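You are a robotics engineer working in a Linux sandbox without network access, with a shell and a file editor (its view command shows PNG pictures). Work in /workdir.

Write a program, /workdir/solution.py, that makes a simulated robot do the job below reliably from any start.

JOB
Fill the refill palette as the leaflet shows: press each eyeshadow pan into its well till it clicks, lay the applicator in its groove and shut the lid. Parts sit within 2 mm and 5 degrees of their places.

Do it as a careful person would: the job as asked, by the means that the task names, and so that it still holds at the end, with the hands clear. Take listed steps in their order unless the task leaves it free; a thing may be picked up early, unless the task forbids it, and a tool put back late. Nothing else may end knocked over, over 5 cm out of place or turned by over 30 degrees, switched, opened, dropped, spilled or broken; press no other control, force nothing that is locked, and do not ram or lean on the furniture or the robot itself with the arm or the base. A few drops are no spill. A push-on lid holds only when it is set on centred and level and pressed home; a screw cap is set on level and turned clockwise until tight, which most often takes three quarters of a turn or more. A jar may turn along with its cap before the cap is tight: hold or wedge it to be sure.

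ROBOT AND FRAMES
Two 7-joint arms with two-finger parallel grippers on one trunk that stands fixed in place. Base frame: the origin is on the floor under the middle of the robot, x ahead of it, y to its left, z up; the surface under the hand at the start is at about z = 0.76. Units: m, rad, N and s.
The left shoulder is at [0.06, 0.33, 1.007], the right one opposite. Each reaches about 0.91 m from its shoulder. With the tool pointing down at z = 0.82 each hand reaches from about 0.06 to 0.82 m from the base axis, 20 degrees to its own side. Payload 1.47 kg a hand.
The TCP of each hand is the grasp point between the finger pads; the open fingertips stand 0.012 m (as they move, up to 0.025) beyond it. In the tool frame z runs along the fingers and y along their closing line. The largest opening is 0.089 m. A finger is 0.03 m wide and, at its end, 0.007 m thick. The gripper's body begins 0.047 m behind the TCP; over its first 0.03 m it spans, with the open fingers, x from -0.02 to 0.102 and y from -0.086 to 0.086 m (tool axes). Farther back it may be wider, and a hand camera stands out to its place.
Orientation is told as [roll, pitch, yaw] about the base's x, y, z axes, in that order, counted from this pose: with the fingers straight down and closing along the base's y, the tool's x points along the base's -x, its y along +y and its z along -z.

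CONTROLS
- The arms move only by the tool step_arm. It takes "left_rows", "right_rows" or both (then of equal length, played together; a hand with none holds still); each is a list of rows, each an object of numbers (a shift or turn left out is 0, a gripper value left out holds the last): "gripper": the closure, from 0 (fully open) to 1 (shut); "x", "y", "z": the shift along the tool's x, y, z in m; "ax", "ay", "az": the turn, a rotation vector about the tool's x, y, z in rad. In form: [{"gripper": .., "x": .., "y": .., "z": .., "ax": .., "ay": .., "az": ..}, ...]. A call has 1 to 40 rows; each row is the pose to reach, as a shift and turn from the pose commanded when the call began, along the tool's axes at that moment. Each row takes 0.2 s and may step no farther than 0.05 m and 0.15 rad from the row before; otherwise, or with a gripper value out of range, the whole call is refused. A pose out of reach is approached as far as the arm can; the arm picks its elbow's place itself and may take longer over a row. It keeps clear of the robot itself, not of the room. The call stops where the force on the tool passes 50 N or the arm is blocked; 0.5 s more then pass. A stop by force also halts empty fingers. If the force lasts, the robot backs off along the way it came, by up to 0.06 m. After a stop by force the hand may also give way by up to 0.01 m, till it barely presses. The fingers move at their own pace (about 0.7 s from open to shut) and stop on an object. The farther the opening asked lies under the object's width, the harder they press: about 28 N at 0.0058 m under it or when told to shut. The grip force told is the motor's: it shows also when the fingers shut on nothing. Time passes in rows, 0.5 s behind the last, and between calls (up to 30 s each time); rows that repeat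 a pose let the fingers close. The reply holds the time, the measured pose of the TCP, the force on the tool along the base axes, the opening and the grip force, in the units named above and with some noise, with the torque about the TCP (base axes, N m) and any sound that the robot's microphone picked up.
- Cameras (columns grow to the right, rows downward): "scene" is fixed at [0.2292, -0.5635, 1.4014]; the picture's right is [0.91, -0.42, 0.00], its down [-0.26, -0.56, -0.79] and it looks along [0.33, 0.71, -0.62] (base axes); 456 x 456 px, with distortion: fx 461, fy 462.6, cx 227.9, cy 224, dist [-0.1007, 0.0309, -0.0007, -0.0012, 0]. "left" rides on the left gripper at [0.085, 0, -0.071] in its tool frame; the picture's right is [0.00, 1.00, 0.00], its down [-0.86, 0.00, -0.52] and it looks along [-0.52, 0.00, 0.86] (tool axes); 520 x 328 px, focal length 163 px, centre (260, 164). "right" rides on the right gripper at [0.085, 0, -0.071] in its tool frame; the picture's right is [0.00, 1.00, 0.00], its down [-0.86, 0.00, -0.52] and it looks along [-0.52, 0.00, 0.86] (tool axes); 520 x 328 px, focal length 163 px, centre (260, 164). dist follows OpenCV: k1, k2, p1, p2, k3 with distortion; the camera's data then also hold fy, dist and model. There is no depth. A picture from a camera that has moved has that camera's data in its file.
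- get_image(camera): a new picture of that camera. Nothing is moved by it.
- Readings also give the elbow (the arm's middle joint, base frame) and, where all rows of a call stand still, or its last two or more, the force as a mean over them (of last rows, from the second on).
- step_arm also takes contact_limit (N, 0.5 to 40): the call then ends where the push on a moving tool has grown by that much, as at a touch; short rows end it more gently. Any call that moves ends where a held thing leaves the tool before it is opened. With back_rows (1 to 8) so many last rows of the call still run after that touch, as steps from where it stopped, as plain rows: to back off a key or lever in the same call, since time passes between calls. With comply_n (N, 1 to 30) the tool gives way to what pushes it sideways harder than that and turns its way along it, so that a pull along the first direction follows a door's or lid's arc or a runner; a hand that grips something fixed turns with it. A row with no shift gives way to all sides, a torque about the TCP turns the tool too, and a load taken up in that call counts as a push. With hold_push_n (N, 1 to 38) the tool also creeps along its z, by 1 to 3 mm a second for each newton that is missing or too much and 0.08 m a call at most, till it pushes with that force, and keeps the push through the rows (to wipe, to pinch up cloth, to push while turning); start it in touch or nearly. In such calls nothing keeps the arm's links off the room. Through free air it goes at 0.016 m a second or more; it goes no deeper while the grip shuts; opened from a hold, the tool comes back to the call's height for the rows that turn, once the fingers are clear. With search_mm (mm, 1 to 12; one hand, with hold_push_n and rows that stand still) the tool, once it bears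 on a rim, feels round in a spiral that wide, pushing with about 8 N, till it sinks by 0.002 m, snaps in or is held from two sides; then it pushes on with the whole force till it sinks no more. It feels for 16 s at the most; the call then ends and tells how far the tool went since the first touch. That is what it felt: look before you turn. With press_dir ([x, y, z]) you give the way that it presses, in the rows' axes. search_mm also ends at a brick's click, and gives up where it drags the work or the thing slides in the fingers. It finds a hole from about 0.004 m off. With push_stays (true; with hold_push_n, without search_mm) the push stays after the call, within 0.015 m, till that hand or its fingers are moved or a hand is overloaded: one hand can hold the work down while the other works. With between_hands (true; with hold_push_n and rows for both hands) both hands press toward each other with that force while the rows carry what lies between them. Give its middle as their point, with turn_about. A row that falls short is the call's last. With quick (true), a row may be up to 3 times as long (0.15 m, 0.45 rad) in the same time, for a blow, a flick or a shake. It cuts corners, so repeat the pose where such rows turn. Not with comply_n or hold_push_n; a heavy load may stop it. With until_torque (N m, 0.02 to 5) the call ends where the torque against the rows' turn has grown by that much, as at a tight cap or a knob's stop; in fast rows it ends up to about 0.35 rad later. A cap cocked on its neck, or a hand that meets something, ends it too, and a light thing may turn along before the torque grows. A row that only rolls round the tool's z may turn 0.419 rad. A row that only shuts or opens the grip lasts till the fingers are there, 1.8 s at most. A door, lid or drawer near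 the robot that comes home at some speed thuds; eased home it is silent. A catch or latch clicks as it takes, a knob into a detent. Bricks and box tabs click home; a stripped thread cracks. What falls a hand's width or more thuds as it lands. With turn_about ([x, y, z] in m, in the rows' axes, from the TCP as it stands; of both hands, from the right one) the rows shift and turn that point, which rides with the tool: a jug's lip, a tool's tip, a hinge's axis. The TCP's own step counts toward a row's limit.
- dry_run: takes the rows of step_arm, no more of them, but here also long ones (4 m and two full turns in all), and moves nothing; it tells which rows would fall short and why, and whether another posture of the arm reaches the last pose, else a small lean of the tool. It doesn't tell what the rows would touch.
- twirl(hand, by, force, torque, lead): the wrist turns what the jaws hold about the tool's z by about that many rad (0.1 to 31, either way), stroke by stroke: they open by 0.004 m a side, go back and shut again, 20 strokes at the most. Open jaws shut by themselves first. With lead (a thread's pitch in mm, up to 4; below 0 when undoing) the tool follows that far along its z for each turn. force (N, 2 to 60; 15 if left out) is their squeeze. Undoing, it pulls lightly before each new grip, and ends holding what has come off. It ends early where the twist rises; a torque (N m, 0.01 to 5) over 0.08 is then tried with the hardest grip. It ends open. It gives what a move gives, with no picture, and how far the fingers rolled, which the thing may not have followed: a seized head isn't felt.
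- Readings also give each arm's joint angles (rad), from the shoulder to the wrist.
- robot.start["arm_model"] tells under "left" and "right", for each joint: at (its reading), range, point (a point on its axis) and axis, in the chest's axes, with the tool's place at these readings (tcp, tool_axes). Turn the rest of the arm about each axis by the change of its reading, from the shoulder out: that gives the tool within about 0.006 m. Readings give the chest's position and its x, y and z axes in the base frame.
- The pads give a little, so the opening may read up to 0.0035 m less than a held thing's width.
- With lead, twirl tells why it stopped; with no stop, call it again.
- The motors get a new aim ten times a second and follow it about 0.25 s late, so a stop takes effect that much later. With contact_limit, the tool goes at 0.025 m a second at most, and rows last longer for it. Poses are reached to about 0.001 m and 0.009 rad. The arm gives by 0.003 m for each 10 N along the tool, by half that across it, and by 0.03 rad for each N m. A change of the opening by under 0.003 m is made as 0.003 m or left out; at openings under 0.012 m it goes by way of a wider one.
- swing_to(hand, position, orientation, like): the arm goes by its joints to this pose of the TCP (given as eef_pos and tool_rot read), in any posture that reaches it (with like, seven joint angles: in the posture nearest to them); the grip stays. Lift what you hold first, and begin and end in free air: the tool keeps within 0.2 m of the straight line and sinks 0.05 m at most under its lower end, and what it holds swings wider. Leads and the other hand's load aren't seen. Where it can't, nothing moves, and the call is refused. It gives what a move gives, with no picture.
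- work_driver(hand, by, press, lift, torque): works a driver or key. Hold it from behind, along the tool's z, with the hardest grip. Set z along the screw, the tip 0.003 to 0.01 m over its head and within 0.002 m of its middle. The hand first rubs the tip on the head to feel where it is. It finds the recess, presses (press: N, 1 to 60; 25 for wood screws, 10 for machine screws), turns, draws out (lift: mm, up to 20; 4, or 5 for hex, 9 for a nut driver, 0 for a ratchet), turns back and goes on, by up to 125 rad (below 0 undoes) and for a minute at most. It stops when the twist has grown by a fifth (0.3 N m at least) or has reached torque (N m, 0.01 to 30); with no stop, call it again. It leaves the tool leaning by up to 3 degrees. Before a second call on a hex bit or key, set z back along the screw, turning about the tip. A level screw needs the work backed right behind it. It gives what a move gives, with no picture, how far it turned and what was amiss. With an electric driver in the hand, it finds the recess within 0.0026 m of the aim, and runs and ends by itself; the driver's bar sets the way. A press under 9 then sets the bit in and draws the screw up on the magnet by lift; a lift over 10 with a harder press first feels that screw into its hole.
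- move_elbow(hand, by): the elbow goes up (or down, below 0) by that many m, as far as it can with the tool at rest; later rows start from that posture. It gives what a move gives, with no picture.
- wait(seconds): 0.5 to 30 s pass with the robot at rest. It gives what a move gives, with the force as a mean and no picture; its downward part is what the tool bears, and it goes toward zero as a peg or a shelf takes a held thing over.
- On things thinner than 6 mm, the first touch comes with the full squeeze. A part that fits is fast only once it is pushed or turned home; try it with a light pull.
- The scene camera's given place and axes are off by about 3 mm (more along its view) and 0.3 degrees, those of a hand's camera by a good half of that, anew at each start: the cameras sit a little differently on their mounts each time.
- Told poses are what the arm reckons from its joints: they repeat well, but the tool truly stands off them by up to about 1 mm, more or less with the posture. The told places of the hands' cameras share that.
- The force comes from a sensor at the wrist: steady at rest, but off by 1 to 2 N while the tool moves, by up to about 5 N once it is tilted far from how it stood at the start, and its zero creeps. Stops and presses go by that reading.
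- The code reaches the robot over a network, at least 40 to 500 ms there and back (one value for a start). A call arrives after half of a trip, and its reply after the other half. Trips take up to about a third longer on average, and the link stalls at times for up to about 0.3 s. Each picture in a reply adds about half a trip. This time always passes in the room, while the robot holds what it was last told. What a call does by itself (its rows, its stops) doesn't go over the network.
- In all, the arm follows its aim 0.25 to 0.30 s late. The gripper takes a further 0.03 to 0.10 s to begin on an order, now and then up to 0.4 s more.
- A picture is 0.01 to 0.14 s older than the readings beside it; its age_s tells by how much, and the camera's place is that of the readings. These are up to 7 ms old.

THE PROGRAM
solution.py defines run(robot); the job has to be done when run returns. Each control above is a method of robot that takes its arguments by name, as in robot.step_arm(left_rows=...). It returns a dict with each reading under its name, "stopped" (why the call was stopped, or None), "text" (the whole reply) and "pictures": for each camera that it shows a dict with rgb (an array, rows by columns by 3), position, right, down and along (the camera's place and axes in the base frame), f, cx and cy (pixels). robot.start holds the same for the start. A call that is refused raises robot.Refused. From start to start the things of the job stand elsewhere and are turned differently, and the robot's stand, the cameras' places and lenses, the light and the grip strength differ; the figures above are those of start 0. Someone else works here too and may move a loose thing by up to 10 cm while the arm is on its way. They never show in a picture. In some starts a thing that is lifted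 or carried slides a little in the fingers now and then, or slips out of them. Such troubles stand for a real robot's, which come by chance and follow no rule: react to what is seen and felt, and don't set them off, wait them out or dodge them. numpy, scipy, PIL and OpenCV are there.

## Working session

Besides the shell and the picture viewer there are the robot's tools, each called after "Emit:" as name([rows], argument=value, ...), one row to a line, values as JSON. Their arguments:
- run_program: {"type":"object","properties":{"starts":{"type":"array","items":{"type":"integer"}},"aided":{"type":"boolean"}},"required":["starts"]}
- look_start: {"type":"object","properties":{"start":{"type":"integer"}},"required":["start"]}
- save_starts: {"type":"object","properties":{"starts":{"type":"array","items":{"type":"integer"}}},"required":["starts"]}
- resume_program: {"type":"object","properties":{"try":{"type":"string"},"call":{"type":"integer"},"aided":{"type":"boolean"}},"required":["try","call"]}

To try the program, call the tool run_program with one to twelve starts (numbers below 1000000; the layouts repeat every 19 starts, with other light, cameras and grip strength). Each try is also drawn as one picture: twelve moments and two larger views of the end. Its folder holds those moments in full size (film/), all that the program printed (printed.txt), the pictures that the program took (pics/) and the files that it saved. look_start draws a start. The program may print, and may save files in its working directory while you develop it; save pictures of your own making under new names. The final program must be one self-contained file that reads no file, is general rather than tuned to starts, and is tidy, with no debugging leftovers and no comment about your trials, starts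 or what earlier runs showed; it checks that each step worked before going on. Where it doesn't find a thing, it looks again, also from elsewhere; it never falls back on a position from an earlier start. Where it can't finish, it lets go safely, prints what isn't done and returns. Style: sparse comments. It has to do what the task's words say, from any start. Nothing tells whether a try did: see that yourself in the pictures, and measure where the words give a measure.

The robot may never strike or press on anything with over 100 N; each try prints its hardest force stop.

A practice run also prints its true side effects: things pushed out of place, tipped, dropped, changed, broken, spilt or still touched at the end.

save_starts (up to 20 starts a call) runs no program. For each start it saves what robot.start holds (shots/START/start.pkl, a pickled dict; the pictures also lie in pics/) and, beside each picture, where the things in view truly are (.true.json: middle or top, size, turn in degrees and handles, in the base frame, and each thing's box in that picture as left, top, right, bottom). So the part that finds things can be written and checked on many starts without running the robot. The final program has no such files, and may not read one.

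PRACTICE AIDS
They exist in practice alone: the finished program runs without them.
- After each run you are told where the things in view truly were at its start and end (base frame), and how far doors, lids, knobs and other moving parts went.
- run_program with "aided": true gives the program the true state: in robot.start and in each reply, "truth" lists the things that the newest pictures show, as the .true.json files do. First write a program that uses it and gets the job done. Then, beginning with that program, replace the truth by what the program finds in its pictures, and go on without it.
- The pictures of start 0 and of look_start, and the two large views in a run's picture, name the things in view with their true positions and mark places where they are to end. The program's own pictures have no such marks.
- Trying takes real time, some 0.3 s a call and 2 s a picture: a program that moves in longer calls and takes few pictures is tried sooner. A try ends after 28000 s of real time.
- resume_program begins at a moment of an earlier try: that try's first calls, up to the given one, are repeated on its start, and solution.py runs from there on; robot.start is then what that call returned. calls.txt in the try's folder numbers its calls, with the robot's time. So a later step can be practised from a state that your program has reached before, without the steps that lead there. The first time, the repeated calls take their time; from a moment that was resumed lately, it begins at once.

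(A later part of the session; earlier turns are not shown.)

```bash
cd /workdir && cat build.sh && wc -l dev/*.py && cat dev/head.py dev/dbg.py dev/view.py
```

```text
cd /workdir/dev
if [ "$1" = final ]; then cat head.py view.py find.py hand.py job.py | grep -v '#dbg' > ../solution.py; else cat head.py dbg.py view.py find.py hand.py job.py > ../solution.py; fi
python -m py_compile ../solution.py
   45 dev/base.py
   13 dev/data.py
   35 dev/dbg.py
   28 dev/e1.py
   36 dev/e2.py
   51 dev/e3.py
   67 dev/e4.py
   57 dev/e5.py
    6 dev/e6.py
  197 dev/find.py
  177 dev/hand.py
   58 dev/head.py
  575 dev/job.py
   72 dev/m1.py
   26 dev/util.py
   42 dev/v0.py
   61 dev/v1.py
   73 dev/view.py
   17 dev/x1.py
   23 dev/x2.py
 1659 total
import contextlib
import re

import cv2
import numpy as np
from scipy.ndimage import gaussian_filter1d
from scipy.optimize import least_squares
from scipy.spatial.transform import Rotation

TABLE, TRAY, TOP, SEATED, SHUT = .76, .764, .771, .779, .783
PALETTE = np.array([.098, .056])
GROOVE, GROOVE_HALF = np.array([0, -.042]), np.array([.058, .0056])
WELL_HALF, PAN_HALF, PAN_HEIGHT = .0145, .014, .013
PAN_LEVELS = np.array([TABLE, TRAY, TOP, SEATED]) + PAN_HEIGHT
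APPLICATOR_HALF = np.array([.055, .0044])
# Tints relative to the tablecloth, in the leaflet's order: the row by the hinge, then the front row.
COLOURS = {'cream': (1.26, 1.26, 1.19), 'yellow': (1.22, 1.04, .24), 'orange': (1.18, .63, .28),
           'red': (.92, .24, .30), 'pink': (1.25, .83, 1.13), 'green': (.42, .82, .41), 'teal': (.18, .9, 1.),
           'blue': (.26, .4, .97), 'purple': (.66, .36, .98), 'brown': (.45, .32, .26)}
STEEL = np.array([.94, 1, 1.14])
WELLS = {c: np.array([(i % 5 - 2) * .037, .032 if i < 5 else -.008]) for i, c in enumerate(COLOURS)}
PLACES = {**WELLS, 'applicator': GROOVE}
LEAFLET_WIDTH, LEAFLET_LENGTH, LEAFLET_SLOPE, TABLE_DEPTH = .42, .297, 1.1, .425
LID_OPEN, LID_LENGTH, LID_THICK = np.radians(105), .112, .012
TIP, LOW, HIGH, REACH, EASY_REACH = .025, .8, .91, .643, .63
ALL_WAYS = np.radians(np.arange(0, 360, 4))
DOWN = np.diag([-1., 1., -1.])


def wrap(angle, period=2 * np.pi):
    return (angle + period / 2) % period - period / 2


def turn(angle):
    return np.array([[np.cos(angle), -np.sin(angle)], [np.sin(angle), np.cos(angle)]])


def place(pose, points, z):
    """Points given in the frame of a flat pose (x, y, yaw), in the base frame at height z."""
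    xy = pose[:2] + np.asarray(points) @ turn(pose[2]).T
    return np.concatenate([xy, np.broadcast_to(z, xy.shape[:-1])[..., None]], -1)


def local(pose, points):
    return (np.asarray(points)[..., :2] - pose[:2]) @ turn(pose[2])


def attitude(yaw, lean=0.):
    return Rotation.from_euler('yz', [-lean, yaw]).as_matrix() @ DOWN


def lattice(xs, ys):
    return np.stack(np.meshgrid(xs, ys, indexing='ij'), -1)


def blur(image, sigma):
    return cv2.GaussianBlur(image, (0, 0), sigma)


import pickle, traceback
LOG, TRUE, OUT = [], {}, []
np.set_printoptions(precision=1, suppress=True, linewidth=200)
def note(*a): OUT.append(' '.join(map(str, a)))
def trace(h, n, how):
    r = h.reply
    extra = [l for l in r['text'].split('\n') if not l.startswith(('left_', 'right_', 'chest', 'clock', 'right joints', 'left joints'))]
    note(f"    {h.side[0]} t{r['clock']} n{n} {h.pose[:3]*1000} y{np.degrees(h.pose[3]):.1f} l{np.degrees(h.pose[4]):.1f} j{h.joints[[0,1,2]]}{-h.sign*h.joints[6]:.2f} f{h.force} w{h.width*1000:.1f}", how or '', ' | '.join(extra)[:260])
def keep(tag, h, r, view):
    r = dict(r); r.update(arm=(h.p, h.R, h.width), side=h.side, trim=h.lift, shift=view.side, white=view.white, filled=list(JOB[0].filled), pal=JOB[0].palette, load=h.load, leaflet=JOB[0].leaflet)
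    LOG.append((tag, r)); note(f'  look {len(LOG)-1} {tag} side {view.side*1000:.1f}')
    for t in r.get('truth', []):
        n = t['name']
        if 'centre' not in t or not ('eyeshadow' in n or 'refill' in n): continue
        o = TRUE.get(n)
        if n.split()[0] in JOB[0].filled and o and abs(o['centre'][2] - t['centre'][2]) < .002: o = None
        if o and (np.linalg.norm(np.subtract(o['centre'], t['centre'])) > .004 or o.get('now') != t.get('now')) and (h.load is None or np.linalg.norm(t['centre'] - h.pose[:3]) > .02) and np.linalg.norm(np.subtract(o['centre'], t['centre'])[:2]) + abs(o['centre'][2] - t['centre'][2]) * (o['centre'][2] < .785) + ('lid' in n) > .004: note('  TRUTH', n, o['centre'], '->', t['centre'], t.get('yaw'), t.get('tilt'), t.get('now', ''))
        TRUE[n] = t
def error(name, pose, *more):
    t = TRUE.get({'palette': 'refill palette', 'applicator': 'eyeshadow applicator'}.get(name, name + ' eyeshadow pan'))
    per = {'palette': 360, 'applicator': 180}.get(name, 90)
    note('  found', name, pose * [1000, 1000, 57.3], 'err', t and np.r_[(pose[:2] - t['centre'][:2]) * 1000, wrap(np.degrees(pose[2]) - t['yaw'], per)], *more)
def seat(name):
    t, p = TRUE.get('eyeshadow applicator' if name == 'applicator' else name + ' eyeshadow pan'), TRUE.get('refill palette')
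    if t and p: note('  SEAT', name, (local(np.r_[p['centre'][:2], np.radians(p['yaw'])], t['centre']) - WELLS.get(name, GROOVE)) * 1000, t['centre'][2], t.get('tilt'))
JOB = []
def dump():
    with open('log.pkl', 'wb') as f: pickle.dump(LOG, f)
    with open('trace.txt', 'w') as f: f.write('\n'.join(OUT) + '\n')

def inhand(hand, name, held):
    t = truth_of(name)
    if t: note('  INHAND', name, ((t['centre'] - hand.pose[:3]) @ hand.R - held - [0, 0, .0065 if name in WELLS else .0044]) * 1000, 'tilt', t.get('tilt'))
def truth_of(name): return TRUE.get({'palette': 'refill palette', 'applicator': 'eyeshadow applicator'}.get(name, name + ' eyeshadow pan'))

class View:
    """A hand camera's picture, white-balanced, with the hand itself masked out."""

    def __init__(self, picture, p, R, width, lift=0., side=0., white=None):
        self.R = Rotation.from_matrix(np.c_[picture['right'], picture['down'], picture['along']]).as_matrix()
        self.told = np.array(picture['position'])
        self.p = self.told + side * self.R[:, 0] + [0, 0, lift]
        self.f, self.centre = picture['f'], np.array([picture['cx'], picture['cy']]) - .5
        self.tool, self.side = (p, R, width), side
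        rgb = picture['rgb'].astype(np.float32)
        self.white = np.median(rgb[:len(rgb) // 2:4, ::4].reshape(-1, 3), 0).clip(1) if white is None else white
        self.rgb = rgb / self.white
        self.gray = self.rgb.mean(2)
        self.free = np.ones(rgb.shape[:2], np.float32)
        self.free[int(.86 * len(rgb)):] = 0
        tip = fingertip(width)
        for sign in (-1, 1):
            for part in (((0, tip), (.007, tip), (.012, -.012), (-.001, -.03)),
                         ((.012, -.012), (.034, -.034), (.034, -.045), (-.003, -.045))):
                corners = [(x, sign * (width / 2 + y), z) for y, z in part for x in (-.015, .016)]
                self.hide(p + np.array(corners) @ R.T)

    def hide(self, corners):
        hull = cv2.convexHull(self.pixels(corners).round().clip(-2000, 2000).astype(np.int32))
        cv2.fillConvexPoly(self.free, hull, 0)
        cv2.polylines(self.free, [hull], True, 0, 2)

    def pixels(self, points):
        d = (points - self.p) @ self.R
        return d[..., :2] / np.maximum(d[..., 2:], 1e-3) * self.f + self.centre

    def sample(self, image, uv):
        return cv2.remap(image, uv.astype(np.float32), None, cv2.INTER_LINEAR)

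    def warp(self, image, points):
        uv = self.pixels(points)
        return self.sample(image, uv), self.sample(self.free, uv) > .99


def fingertip(width):
    return np.interp(width, [0, .015, .028, .045, .06, .089], [.0243, .025, .025, .0235, .021, .012])


def leaflet_axes(yaw):
    c, s = np.cos(LEAFLET_SLOPE), np.sin(LEAFLET_SLOPE)
    return Rotation.from_euler('z', yaw).as_matrix() @ np.array([[0, 1, 0], [c, 0, s], [s, 0, -c]]).T


def find_leaflet(pairs):
    """Sweeps a leaning plane through pairs of views; gives its score, the middle of its foot and its axes."""
    step = .004
    across = np.arange(-.6, .6, step)
    sheet = lattice(across, np.arange(.01, LEAFLET_LENGTH, step))

    def match(x, yaw):
        axes = leaflet_axes(yaw)
        points = [x, 0, TABLE] + sheet @ axes[:, :2].T
        strips = 0
        for pair in pairs:
            (p, seen_p), (q, seen_q) = (view.warp(view.gray, points) for view in pair)
            p, q = (np.gradient(blur(image, 1), axis=0) for image in (p, q))
            alike = blur(p * q, 3) / np.sqrt((blur(p * p, 3) + 1e-4) * (blur(q * q, 3) + 1e-4))
            strips += ((alike - .6).clip(0) * seen_p * seen_q).sum(1)
        total = np.convolve(np.sqrt(strips), np.ones(int(LEAFLET_WIDTH / step)), 'same')
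        middle = across[total >= .98 * total.max()].mean()
        return total.max(), x, yaw, [x, 0, TABLE] + middle * axes[:, 0], axes

    best = max((match(x, yaw) for x in np.arange(.55, 1, .008) for yaw in (-.1, -.05, 0, .05, .1)),
               key=lambda m: m[0])
    best = max((match(best[1] + dx, best[2] + da) for dx in np.arange(-2, 3) * .003 for da in (-.02, 0, .02)),
               key=lambda m: m[0])
    return best[0], best[3], best[4]
```

```bash
cd /workdir && cat dev/find.py
```

```text
def outline(centre, half, z, weight, step=.002, margin=.003):
    """Rows of x, y, z, outward normal and the colour weights of a signal that rises outward."""
    rows = []
    for axis in (0, 1):
        length = half[1 - axis] - margin
        for sign in (-1, 1):
            normal = np.eye(2)[axis] * sign
            for u in np.linspace(-length, length, int(2 * length / step) + 2):
                rows.append([*(centre + normal * half + normal[::-1] * u), z, *normal, *weight])
    return np.array(rows)


def fit_edges(view, pose, edges, spans, faint, swell=1e-5, play=1e-5):
    """Draws a flat pose onto the picture's edges; the outline may swell and the camera's height has some play.

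    Gives the pose and the number and share of the visible edge points that agree with it."""
    first = np.r_[pose, 0, view.p[2]]
    x, slack = first, np.array([.05, .05, 1, swell, play])

    def project(x, rows, shift=0):
        return view.pixels(place(x[:3], rows[:, :2] + x[3] * rows[:, 3:5] + shift, rows[:, 2] + first[4] - x[4]))

    for span in spans:
        uv = project(x, edges)
        along = project(x, edges, edges[:, [4, 3]] * [-.001, .001]) - uv
        normal = along[:, ::-1] * [1, -1] / np.linalg.norm(along, axis=1, keepdims=True).clip(1e-9)
        normal *= np.sign(((project(x, edges, edges[:, 3:5] * .001) - uv) * normal).sum(1, keepdims=True))
        offsets = np.arange(-span - 1.5, span + 1.55, .1)
        line = uv[:, None] + normal[:, None] * offsets[:, None]
        profile = (view.sample(view.rgb, line) * edges[:, None, 5:]).sum(2)
        slope = 10 * gaussian_filter1d(profile, 5, axis=1, order=1)[:, 15:-15]
        peak = (slope * (1 - .3 * (offsets[15:-15] / span) ** 2)).argmax(1)
        seen = view.sample(view.free, line).min(1) > .99
        ok = seen & (peak > 0) & (peak < slope.shape[1] - 1) & (slope.max(1) > faint)
        if ok.sum() < 12:
            return np.array(pose), 0, 0.
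        found = (uv + normal * offsets[15 + peak][:, None])[ok]

        def misses(x):
            return np.r_[((project(x, edges[ok]) - found) * normal[ok]).sum(1), (x - first) / slack]

        x = least_squares(misses, x, loss='cauchy', f_scale=span / 5, x_scale=[.001, .001, .01, .001, .001]).x
    agree = (abs(misses(x)[:-5]) < .6).sum()
    view.p[2] = x[4]
    view.swell = x[3]  #dbg
    return x[:3], agree, agree / seen.sum()


def hollow_edges(filled):
    bright = np.full(3, 1 / 3)
    parts = [outline(WELLS[c], np.full(2, WELL_HALF), TOP, bright) for c in WELLS if c not in filled]
    return np.vstack(parts + [outline(GROOVE, GROOVE_HALF, TOP, bright)])


def top_edges(centre, z, tint, step):
    hue = tint - STEEL * (tint @ STEEL) / (STEEL @ STEEL)
    return outline(centre, np.full(2, .0127), z, -hue / (hue @ tint), step, .004)


def block(pose, centre, half, low, high):
    corners = centre + lattice([-1, 1], [-1, 1]).reshape(-1, 2) * half
    return np.vstack([place(pose, corners, z) for z in (low, high)])


def match_palette(view, filled, centre, radius, yaws, step):
    """The flat pose near centre where the wells, the groove, the seated pans and the pink top match best."""
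    n = int(.115 / step)
    axis = np.arange(-n - int(radius / step), n + int(radius / step) + 1) * step
    rgb, seen = view.warp(view.rgb, place(np.r_[centre, 0], lattice(axis, axis), TOP))
    gray = np.log(blur(rgb.mean(2), .0012 / step) + .1)
    slope = np.stack(np.gradient(gray, step), -1)
    slope /= np.hypot(np.linalg.norm(slope, axis=2, keepdims=True), 25)
    redness = (rgb[..., 0] - rgb[..., 1]) / (rgb.sum(2) + .1)
    pink = np.interp(redness, [.008, .022, .06, .09], [-1, 1, 1, 0])
    seen = cv2.erode(seen.astype(np.uint8), np.ones((3, 3)))
    image = (np.dstack([slope, pink]) * seen[..., None]).astype(np.float32)
    rgb, seen = view.warp(view.rgb, place(np.r_[centre, 0], lattice(axis, axis), SEATED))
    tops = cv2.blur(likeness(rgb) * seen[..., None], (int(.013 / step) * 2 + 1,) * 2)
    edges, cells = hollow_edges(filled), lattice(*[np.arange(-n, n + 1) * step] * 2)
    best = []
    for yaw in yaws:
        model = np.zeros((2 * n + 1, 2 * n + 1, 3), np.float32)
        i, j = (edges[:, :2] @ turn(yaw).T / step + n).round().astype(int).T
        np.add.at(model, (i, j), np.c_[edges[:, 3:5] @ turn(yaw).T, 0 * i])
        inside = cells @ turn(yaw)
        beyond = (abs(inside) - PALETTE).max(2)
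        model[..., 2] = ((beyond < 0) - 2. * (beyond > .004) * (beyond < .016) * (inside[..., 1] < .04)) * step ** 2 * 6e3
        score = cv2.matchTemplate(image, model, cv2.TM_CCORR)
        for k, colour in enumerate(COLOURS):
            if colour in filled:
                i, j = (turn(yaw) @ WELLS[colour] / step + n).round().astype(int)
                score += 80 * tops[i:i + len(score), j:j + len(score), k]
        i, j = np.unravel_index(score.argmax(), score.shape)
        best.append((score[i, j], np.r_[centre + axis[[i + n, j + n]], yaw]))
    return max(best, key=lambda b: b[0])


def fit_palette(view, pose, filled, play):
    rim = outline(np.zeros(2), PALETTE, TOP, (-2, 2, 0), .003, .008)
    rim[((local(pose, view.p) - rim[:, :2]) * rim[:, 3:5]).sum(1) > 0, 2] = TABLE
    edges = np.vstack([rim[rim[:, 4] < .5], hollow_edges(filled)])
    seated = [colour for colour in WELLS if colour in filled]
    rise = (SEATED - edges[:, 2:3]) / (view.p[2] - edges[:, 2:3])
    sight = [edges[:, :2] + k * rise * (local(pose, view.p) - edges[:, :2]) for k in (0, 1)]
    covered = np.zeros(len(edges), bool)
    for colour in seated:
        covered |= (abs(np.subtract(sight, WELLS[colour])).max(2) < PAN_HALF + .003).any(0)
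    tops = [top_edges(WELLS[c], SEATED, np.array(COLOURS[c]), .003) for c in seated]
    return fit_edges(view, pose, np.vstack([edges[~covered], *tops]), (3, 2, 1.5), .015, play=play)


def chroma(rgb):
    r, g, b = np.moveaxis(np.asarray(rgb), -1, 0)
    total = r + g + b + .02
    return np.stack([(r - g) / total, (r + g - 2 * b) / total / 1.73, np.log(total)], -1)


def likeness(rgb):
    """How well colours match each pan's, allowing for the hand's warm shadow."""
    tints = chroma(list(COLOURS.values()))
    miss = chroma(rgb)[..., None, :] - tints
    shade = (-miss[..., 2]).clip(0, .9)
    spread = .022 + .17 * np.hypot(*tints.T[:2]) + .04 * shade
    far = (miss[..., 0] ** 2 + (miss[..., 1] - .03 * shade) ** 2) / spread ** 2 + ((miss[..., 2] + .7 * shade) / .45) ** 2
    return np.exp(-far / 2) * (far == far.min(-1, keepdims=True))


def match_pans(view, centre, radius, z, breadth=PAN_HALF):
    """Even oblongs with four edges near centre, a pan's length long: their flat poses and scores for each colour."""
    cells = lattice(*[np.arange(-radius - .02, radius + .02, .0015)] * 2)
    sizes = [round(half / .0015) - 2 for half in (breadth, PAN_HALF)]
    window = tuple(2 * n - 1 for n in sizes[::-1])
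    poses, scores = [], []
    for yaw in np.radians(np.arange(0, 90 if breadth == PAN_HALF else 180, 10)):
        points = place(np.r_[centre, yaw], cells, z)
        rgb, seen = view.warp(view.rgb, points)
        middle = cv2.blur(rgb, window)
        level = np.linalg.norm(middle, axis=2) + .2
        grain = (cv2.blur(rgb * rgb, window) - middle ** 2).sum(2)
        oblong = 1 / (1 + grain / (.16 * level) ** 2)
        for axis, (n, along) in enumerate(zip(sizes, ((window[0], 1), (1, window[1])))):
            strip = cv2.blur(rgb, along)
            for sign in (-1, 1):
                inner = np.roll(strip, n * sign, axis)
                change = np.max([((np.roll(strip, (n + k) * sign, axis) - inner) ** 2).sum(2) for k in (2, 3, 4)], 0)
                oblong *= np.sqrt(np.tanh(np.sqrt(change) / level / .2))
        oblong *= (cv2.blur(seen.astype(np.float32), (17, 17)) > .9) * (np.linalg.norm(cells, axis=2) < radius)
        peaks = (oblong > .1) & (oblong == cv2.dilate(oblong, np.ones((5, 5))))
        poses.append(np.c_[points[peaks][:, :2], np.full(peaks.sum(), yaw)])
        scores.append(oblong[peaks][:, None] * likeness(middle[peaks]))
    return np.vstack(poses), dict(zip(COLOURS, np.vstack(scores).T))


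def fit_pan(view, pose, z):
    tint = view.warp(view.rgb, place(pose, lattice(*[np.linspace(-.007, .007, 8)] * 2), z))[0].mean((0, 1))
    return fit_edges(view, pose, top_edges(np.zeros(2), z, tint, .001), (3, 2, 1.5), .02, swell=.002)


def match_applicator(view, centre, radius, z, allowed):
    """The score and flat pose of the likeliest thin black handle with two light tips near centre."""
    cells = lattice(*[np.arange(-radius - .06, radius + .06, .0015)] * 2)
    shade = view.gray + 4 * (view.rgb[..., 0] - view.rgb[..., 1] - .02).clip(0, .06)
    best = []
    for yaw in np.radians(np.arange(0, 180, 4)):
        points = place(np.r_[centre, yaw], cells, z)
        gray, seen = view.warp(view.gray, points)
        handle = cv2.dilate(cv2.blur(np.where(seen, view.warp(shade, points)[0], .3), (3, 9)), np.ones((37, 1)))
        gray[~seen] = .7
        beside = cv2.erode(cv2.blur(gray, (3, 15)), np.ones((33, 1)))
        beside = np.minimum(np.roll(beside, 7, 1), np.roll(beside, -7, 1))
        spot = cv2.blur(gray, (3, 5))
        tips = np.minimum(np.roll(spot, 30, 0), np.roll(spot, -30, 0))
        score = np.sqrt((1 - (handle + .1) / (beside + .1)).clip(0) * (1 - (handle + .1) / (tips + .1)).clip(0))
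        score *= allowed(points, 'applicator') * (np.linalg.norm(cells, axis=2) < radius) * seen
        k = np.unravel_index(score.argmax(), score.shape)
        best.append((score[k], np.r_[points[k][:2], yaw]))
    return max(best, key=lambda b: b[0])


def fit_applicator(view, pose, z):
    bright = np.full(3, 1 / 3)
    sides = outline(np.zeros(2), np.array([.03, .0042]), z, bright)
    ends = outline(np.zeros(2), np.array([.0386, .002]), z + .0028, bright, .0003, .001)
    return fit_edges(view, pose, np.vstack([sides[sides[:, 3] == 0], ends[ends[:, 4] == 0]]), (4, 2, 1.5), .02)


def finger_offset(view):
    """How far the camera must be shifted to its right for the fingers to stand symmetric."""
    p, R, width = view.tool
    across = np.arange(-.03, .03001, .0002)
    depth = fingertip(width) - np.linspace(.002, .016, 15)[:, None]
    face = view.warp(view.gray, p + np.stack(np.broadcast_arrays(.015, across, depth), -1) @ R.T)[0]
    slope = np.gradient(blur(face.clip(.25, .55), 1), axis=1)
    mirror = sum(np.convolve(row, -row) for row in slope)[len(across) - 51:len(across) + 50]
    return view.side - (mirror.argmax() - 50) * .0001
```

```bash
cd /workdir && cat dev/hand.py
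```

```text
class Unfinished(Exception):
    pass


class Dropped(Exception):
    pass


def frame(pose):
    """The TCP's place and axes for a fingertip pose (x, y, z, yaw, lean)."""
    R = attitude(*pose[3:])
    return pose[:3] - TIP * R[:, 2], R


def at_height(pose, z):
    return np.r_[pose[:2], z, pose[3:]]


def between(poses, step=.04):
    """Steps through the poses, with each corner twice so that the arm does not cut it."""
    way = []
    for a, b in zip(poses, poses[1:]):
        n = max(np.linalg.norm((b - a)[:3]) / step, np.linalg.norm((b - a)[3:]) / .125)
        way += list(np.linspace(a, b, int(n) + 2)) if n > .02 else []
    return way + [poses[-1]]


def hand_balls(width):
    """Spheres (x, y, z, radius) in the tool frame that cover the hand."""
    half = width / 2
    pair = [(x, half + y, z, r) for x in (-.008, .008)
            for y, z, r in ((.0035, .018, .007), (.006, 0, .01), (.008, -.02, .012))]
    pair += [(0, half + .022, -.045, .018), (0, .045, -.075, .02), (0, .018, -.07, .025)]
    single = [(0, 0, -.105, .045), (0, 0, -.16, .045), (0, 0, -.22, .055), (-.04, 0, -.12, .028),
              (.09, 0, -.075, .024), (.06, 0, -.11, .015)]
    return np.vstack([pair, np.array(pair) * [1, -1, 1, 1], single])


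def box_distance(points, low, high):
    out = np.maximum(np.subtract(low, points), np.subtract(points, high))
    return np.linalg.norm(out.clip(0), axis=-1) + out.max(-1).clip(None, 0)


class Hand:
    def __init__(self, robot, side):
        self.robot, self.side = robot, side
        self.sign = 1 if side == 'left' else -1
        start = robot.start
        self.shoulder = start['chest position'] + np.dot(start['arm_model'][side]['point'][0], start['chest axes'])
        self.lift, self.white, self.offsets, self.heard = 0., None, [], []
        self.parked, self.load, self.bench, self.pose = False, None, None, np.zeros(5)
        self.read(start)

    def read(self, reply):
        side = self.side
        self.p = np.array(reply[side + '_eef_pos'])
        R = self.R = Rotation.from_euler('xyz', reply[side + '_tool_rot']).as_matrix() @ DOWN
        self.pose = self.near([*self.p + TIP * R[:, 2], np.arctan2(-R[0, 1], R[1, 1]), np.arctan2(-R[2, 0], -R[2, 2])])
        self.width, self.joints = reply[side + '_gripper_width'], np.array(reply[side + '_joint angles'])
        self.heard += re.findall('snap|pop|click', ' '.join(re.findall('^heard.*', reply['text'], re.M)))
        self.stopped = reply.get('stopped')
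        self.reply, self.force = reply, np.array(reply[side + '_contact_force'])  #dbg

    def stretch(self, pose):
        """How long the arm must be from shoulder to wrist."""
        p, R = frame(pose)
        d = p - .2468 * R[:, 2] - self.shoulder
        along = d @ R[:, 2]
        return np.hypot(along, np.sqrt(d @ d - along ** 2) - .076)

    def twist(self, pose):
        """About where the last joint stands in that pose."""
        p, R = frame(pose)
        d = (p - self.shoulder) @ R
        return -np.arctan2(d[1], d[0])

    def near(self, pose):
        return np.r_[pose[:3], self.pose[3] + wrap(pose[3] - self.pose[3]), pose[4]]

    def wound(self, pose):
        """The pose with its yaw counted the way round that the last joint can go."""
        pose = self.near(pose)
        miss = -self.sign * self.joints[6] - self.twist(pose) - (pose[3] - self.pose[3])
        pose[3] += 2 * np.pi * round(miss / (2 * np.pi))
        return pose

    def eased(self, pose):
        """The pose's frame, tilted outward where the arm would be too short otherwise."""
        R = attitude(*pose[3:])
        out = (pose[:3] - self.shoulder) * [1, 1, 0]
        tilt = max(self.stretch(pose) - REACH, 0) / .26
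        R = Rotation.from_rotvec(np.cross([0, 0, -tilt], out / np.linalg.norm(out))).as_matrix() @ R
        return pose[:3] - TIP * R[:, 2], R

    def play(self, frames, width=None, **how):
        steps = [(self.p, self.R)]
        for p, R in frames:
            q, S = steps[-1]
            spin = Rotation.from_matrix(S.T @ R).as_rotvec()
            n = int(max(np.linalg.norm(p - q) / .048, np.linalg.norm(spin) / .145)) + 1
            steps += [(q + (p - q) * k / n, S @ Rotation.from_rotvec(spin * k / n).as_matrix()) for k in range(1, n + 1)]
        rows = []
        for p, R in steps[1:41]:
            row = np.r_[(p - self.p) @ self.R, Rotation.from_matrix(self.R.T @ R).as_rotvec()]
            rows.append(dict(zip(('x', 'y', 'z', 'ax', 'ay', 'az'), row.tolist())))
        if width is not None:
            for row, opening in zip(rows, np.resize(width, len(rows))):
                row['gripper'] = float(np.clip(1 - opening / .0895, 0, 1))
        self.read(self.robot.step_arm(**{self.side + '_rows': rows}, **how))
        trace(self, len(rows), how)  #dbg
        if self.load is not None and self.width < .005:
            self.load = None
            raise Dropped(self.pose[:2])

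    def move(self, *poses, width=None, step=.04, **how):
        """Goes through the poses; tells whether it arrived."""
        self.parked = False
        way = between([self.pose, *poses], step)[1:] or [poses[-1]]
        while way:
            count = sum(np.cumsum([abs(b[3] - a[3]) for a, b in zip([self.pose] + way, way[:34])]) < 2.9)
            self.play([self.eased(pose) for pose in way[:count]], width, **how)
            if self.stopped or np.linalg.norm(self.pose[:3] - way[count - 1][:3]) > .01:
                return False
            way = way[count:]
        return np.linalg.norm(self.pose[:3] - poses[-1][:3]) < .004 and abs(self.pose[3] - poses[-1][3]) < .04

    def straighten(self):
        """Brings the elbow over the line from shoulder to wrist, from where the arm reaches farthest."""
        if abs(self.joints[2]) > .5:
            out = self.p - self.shoulder
            like = [-self.sign * np.arctan2(out[1], out[0]), -.48, 0, self.joints[3], 0, 1.15, self.joints[6]]
            angles = Rotation.from_matrix(self.R @ DOWN).as_euler('xyz')
            try:
                self.read(self.robot.swing_to(hand=self.side, position=self.p.tolist(), orientation=angles.tolist(),
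                                              like=[float(angle) for angle in like]))
            except self.robot.Refused:
                self.read(self.robot.move_elbow(hand=self.side, by=.2))
            trace(self, 0, 'STRAIGHTEN')  #dbg

    def rise(self, z):
        self.move(at_height(self.pose, max(z, self.pose[2])), step=.01)

    def touch(self, low):
        """Goes down gently till it meets something; gives the fingertips' height."""
        self.move(at_height(self.pose, low), step=.004, contact_limit=3)
        return self.pose[2]

    def let_go(self):
        self.load = None
        self.still(3, self.width + .0038)

    def snapped(self):
        return self.heard[-1:] == ['snap']

    def still(self, rows, width=None, **how):
        self.play([(self.p, self.R)] * rows, width, **how)

    def push(self, force):
        """Presses down; the line slants toward the shoulder, since the arm gives outward under load."""
        inward = (self.shoulder - self.p) * [1, 1, 0]
        way = .22 * inward / np.linalg.norm(inward) - [0, 0, 1]
        self.play([(self.p + depth * way, self.R) for depth in np.arange(1, 17) * .002], contact_limit=force)

    def look(self, tag=''):
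        reply = self.robot.get_image(camera=self.side)
        picture = reply['pictures'][self.side]
        tool = self.p, self.R, self.width
        plain = View(picture, *tool, white=self.white)
        self.white = plain.white
        self.offsets.append(finger_offset(plain))
        view = View(picture, *tool, self.lift, np.median(self.offsets), self.white)
        keep(tag, self, reply, view)  #dbg
        if self.load is not None:
            view.hide(self.p + self.load @ self.R.T)
        return view
```

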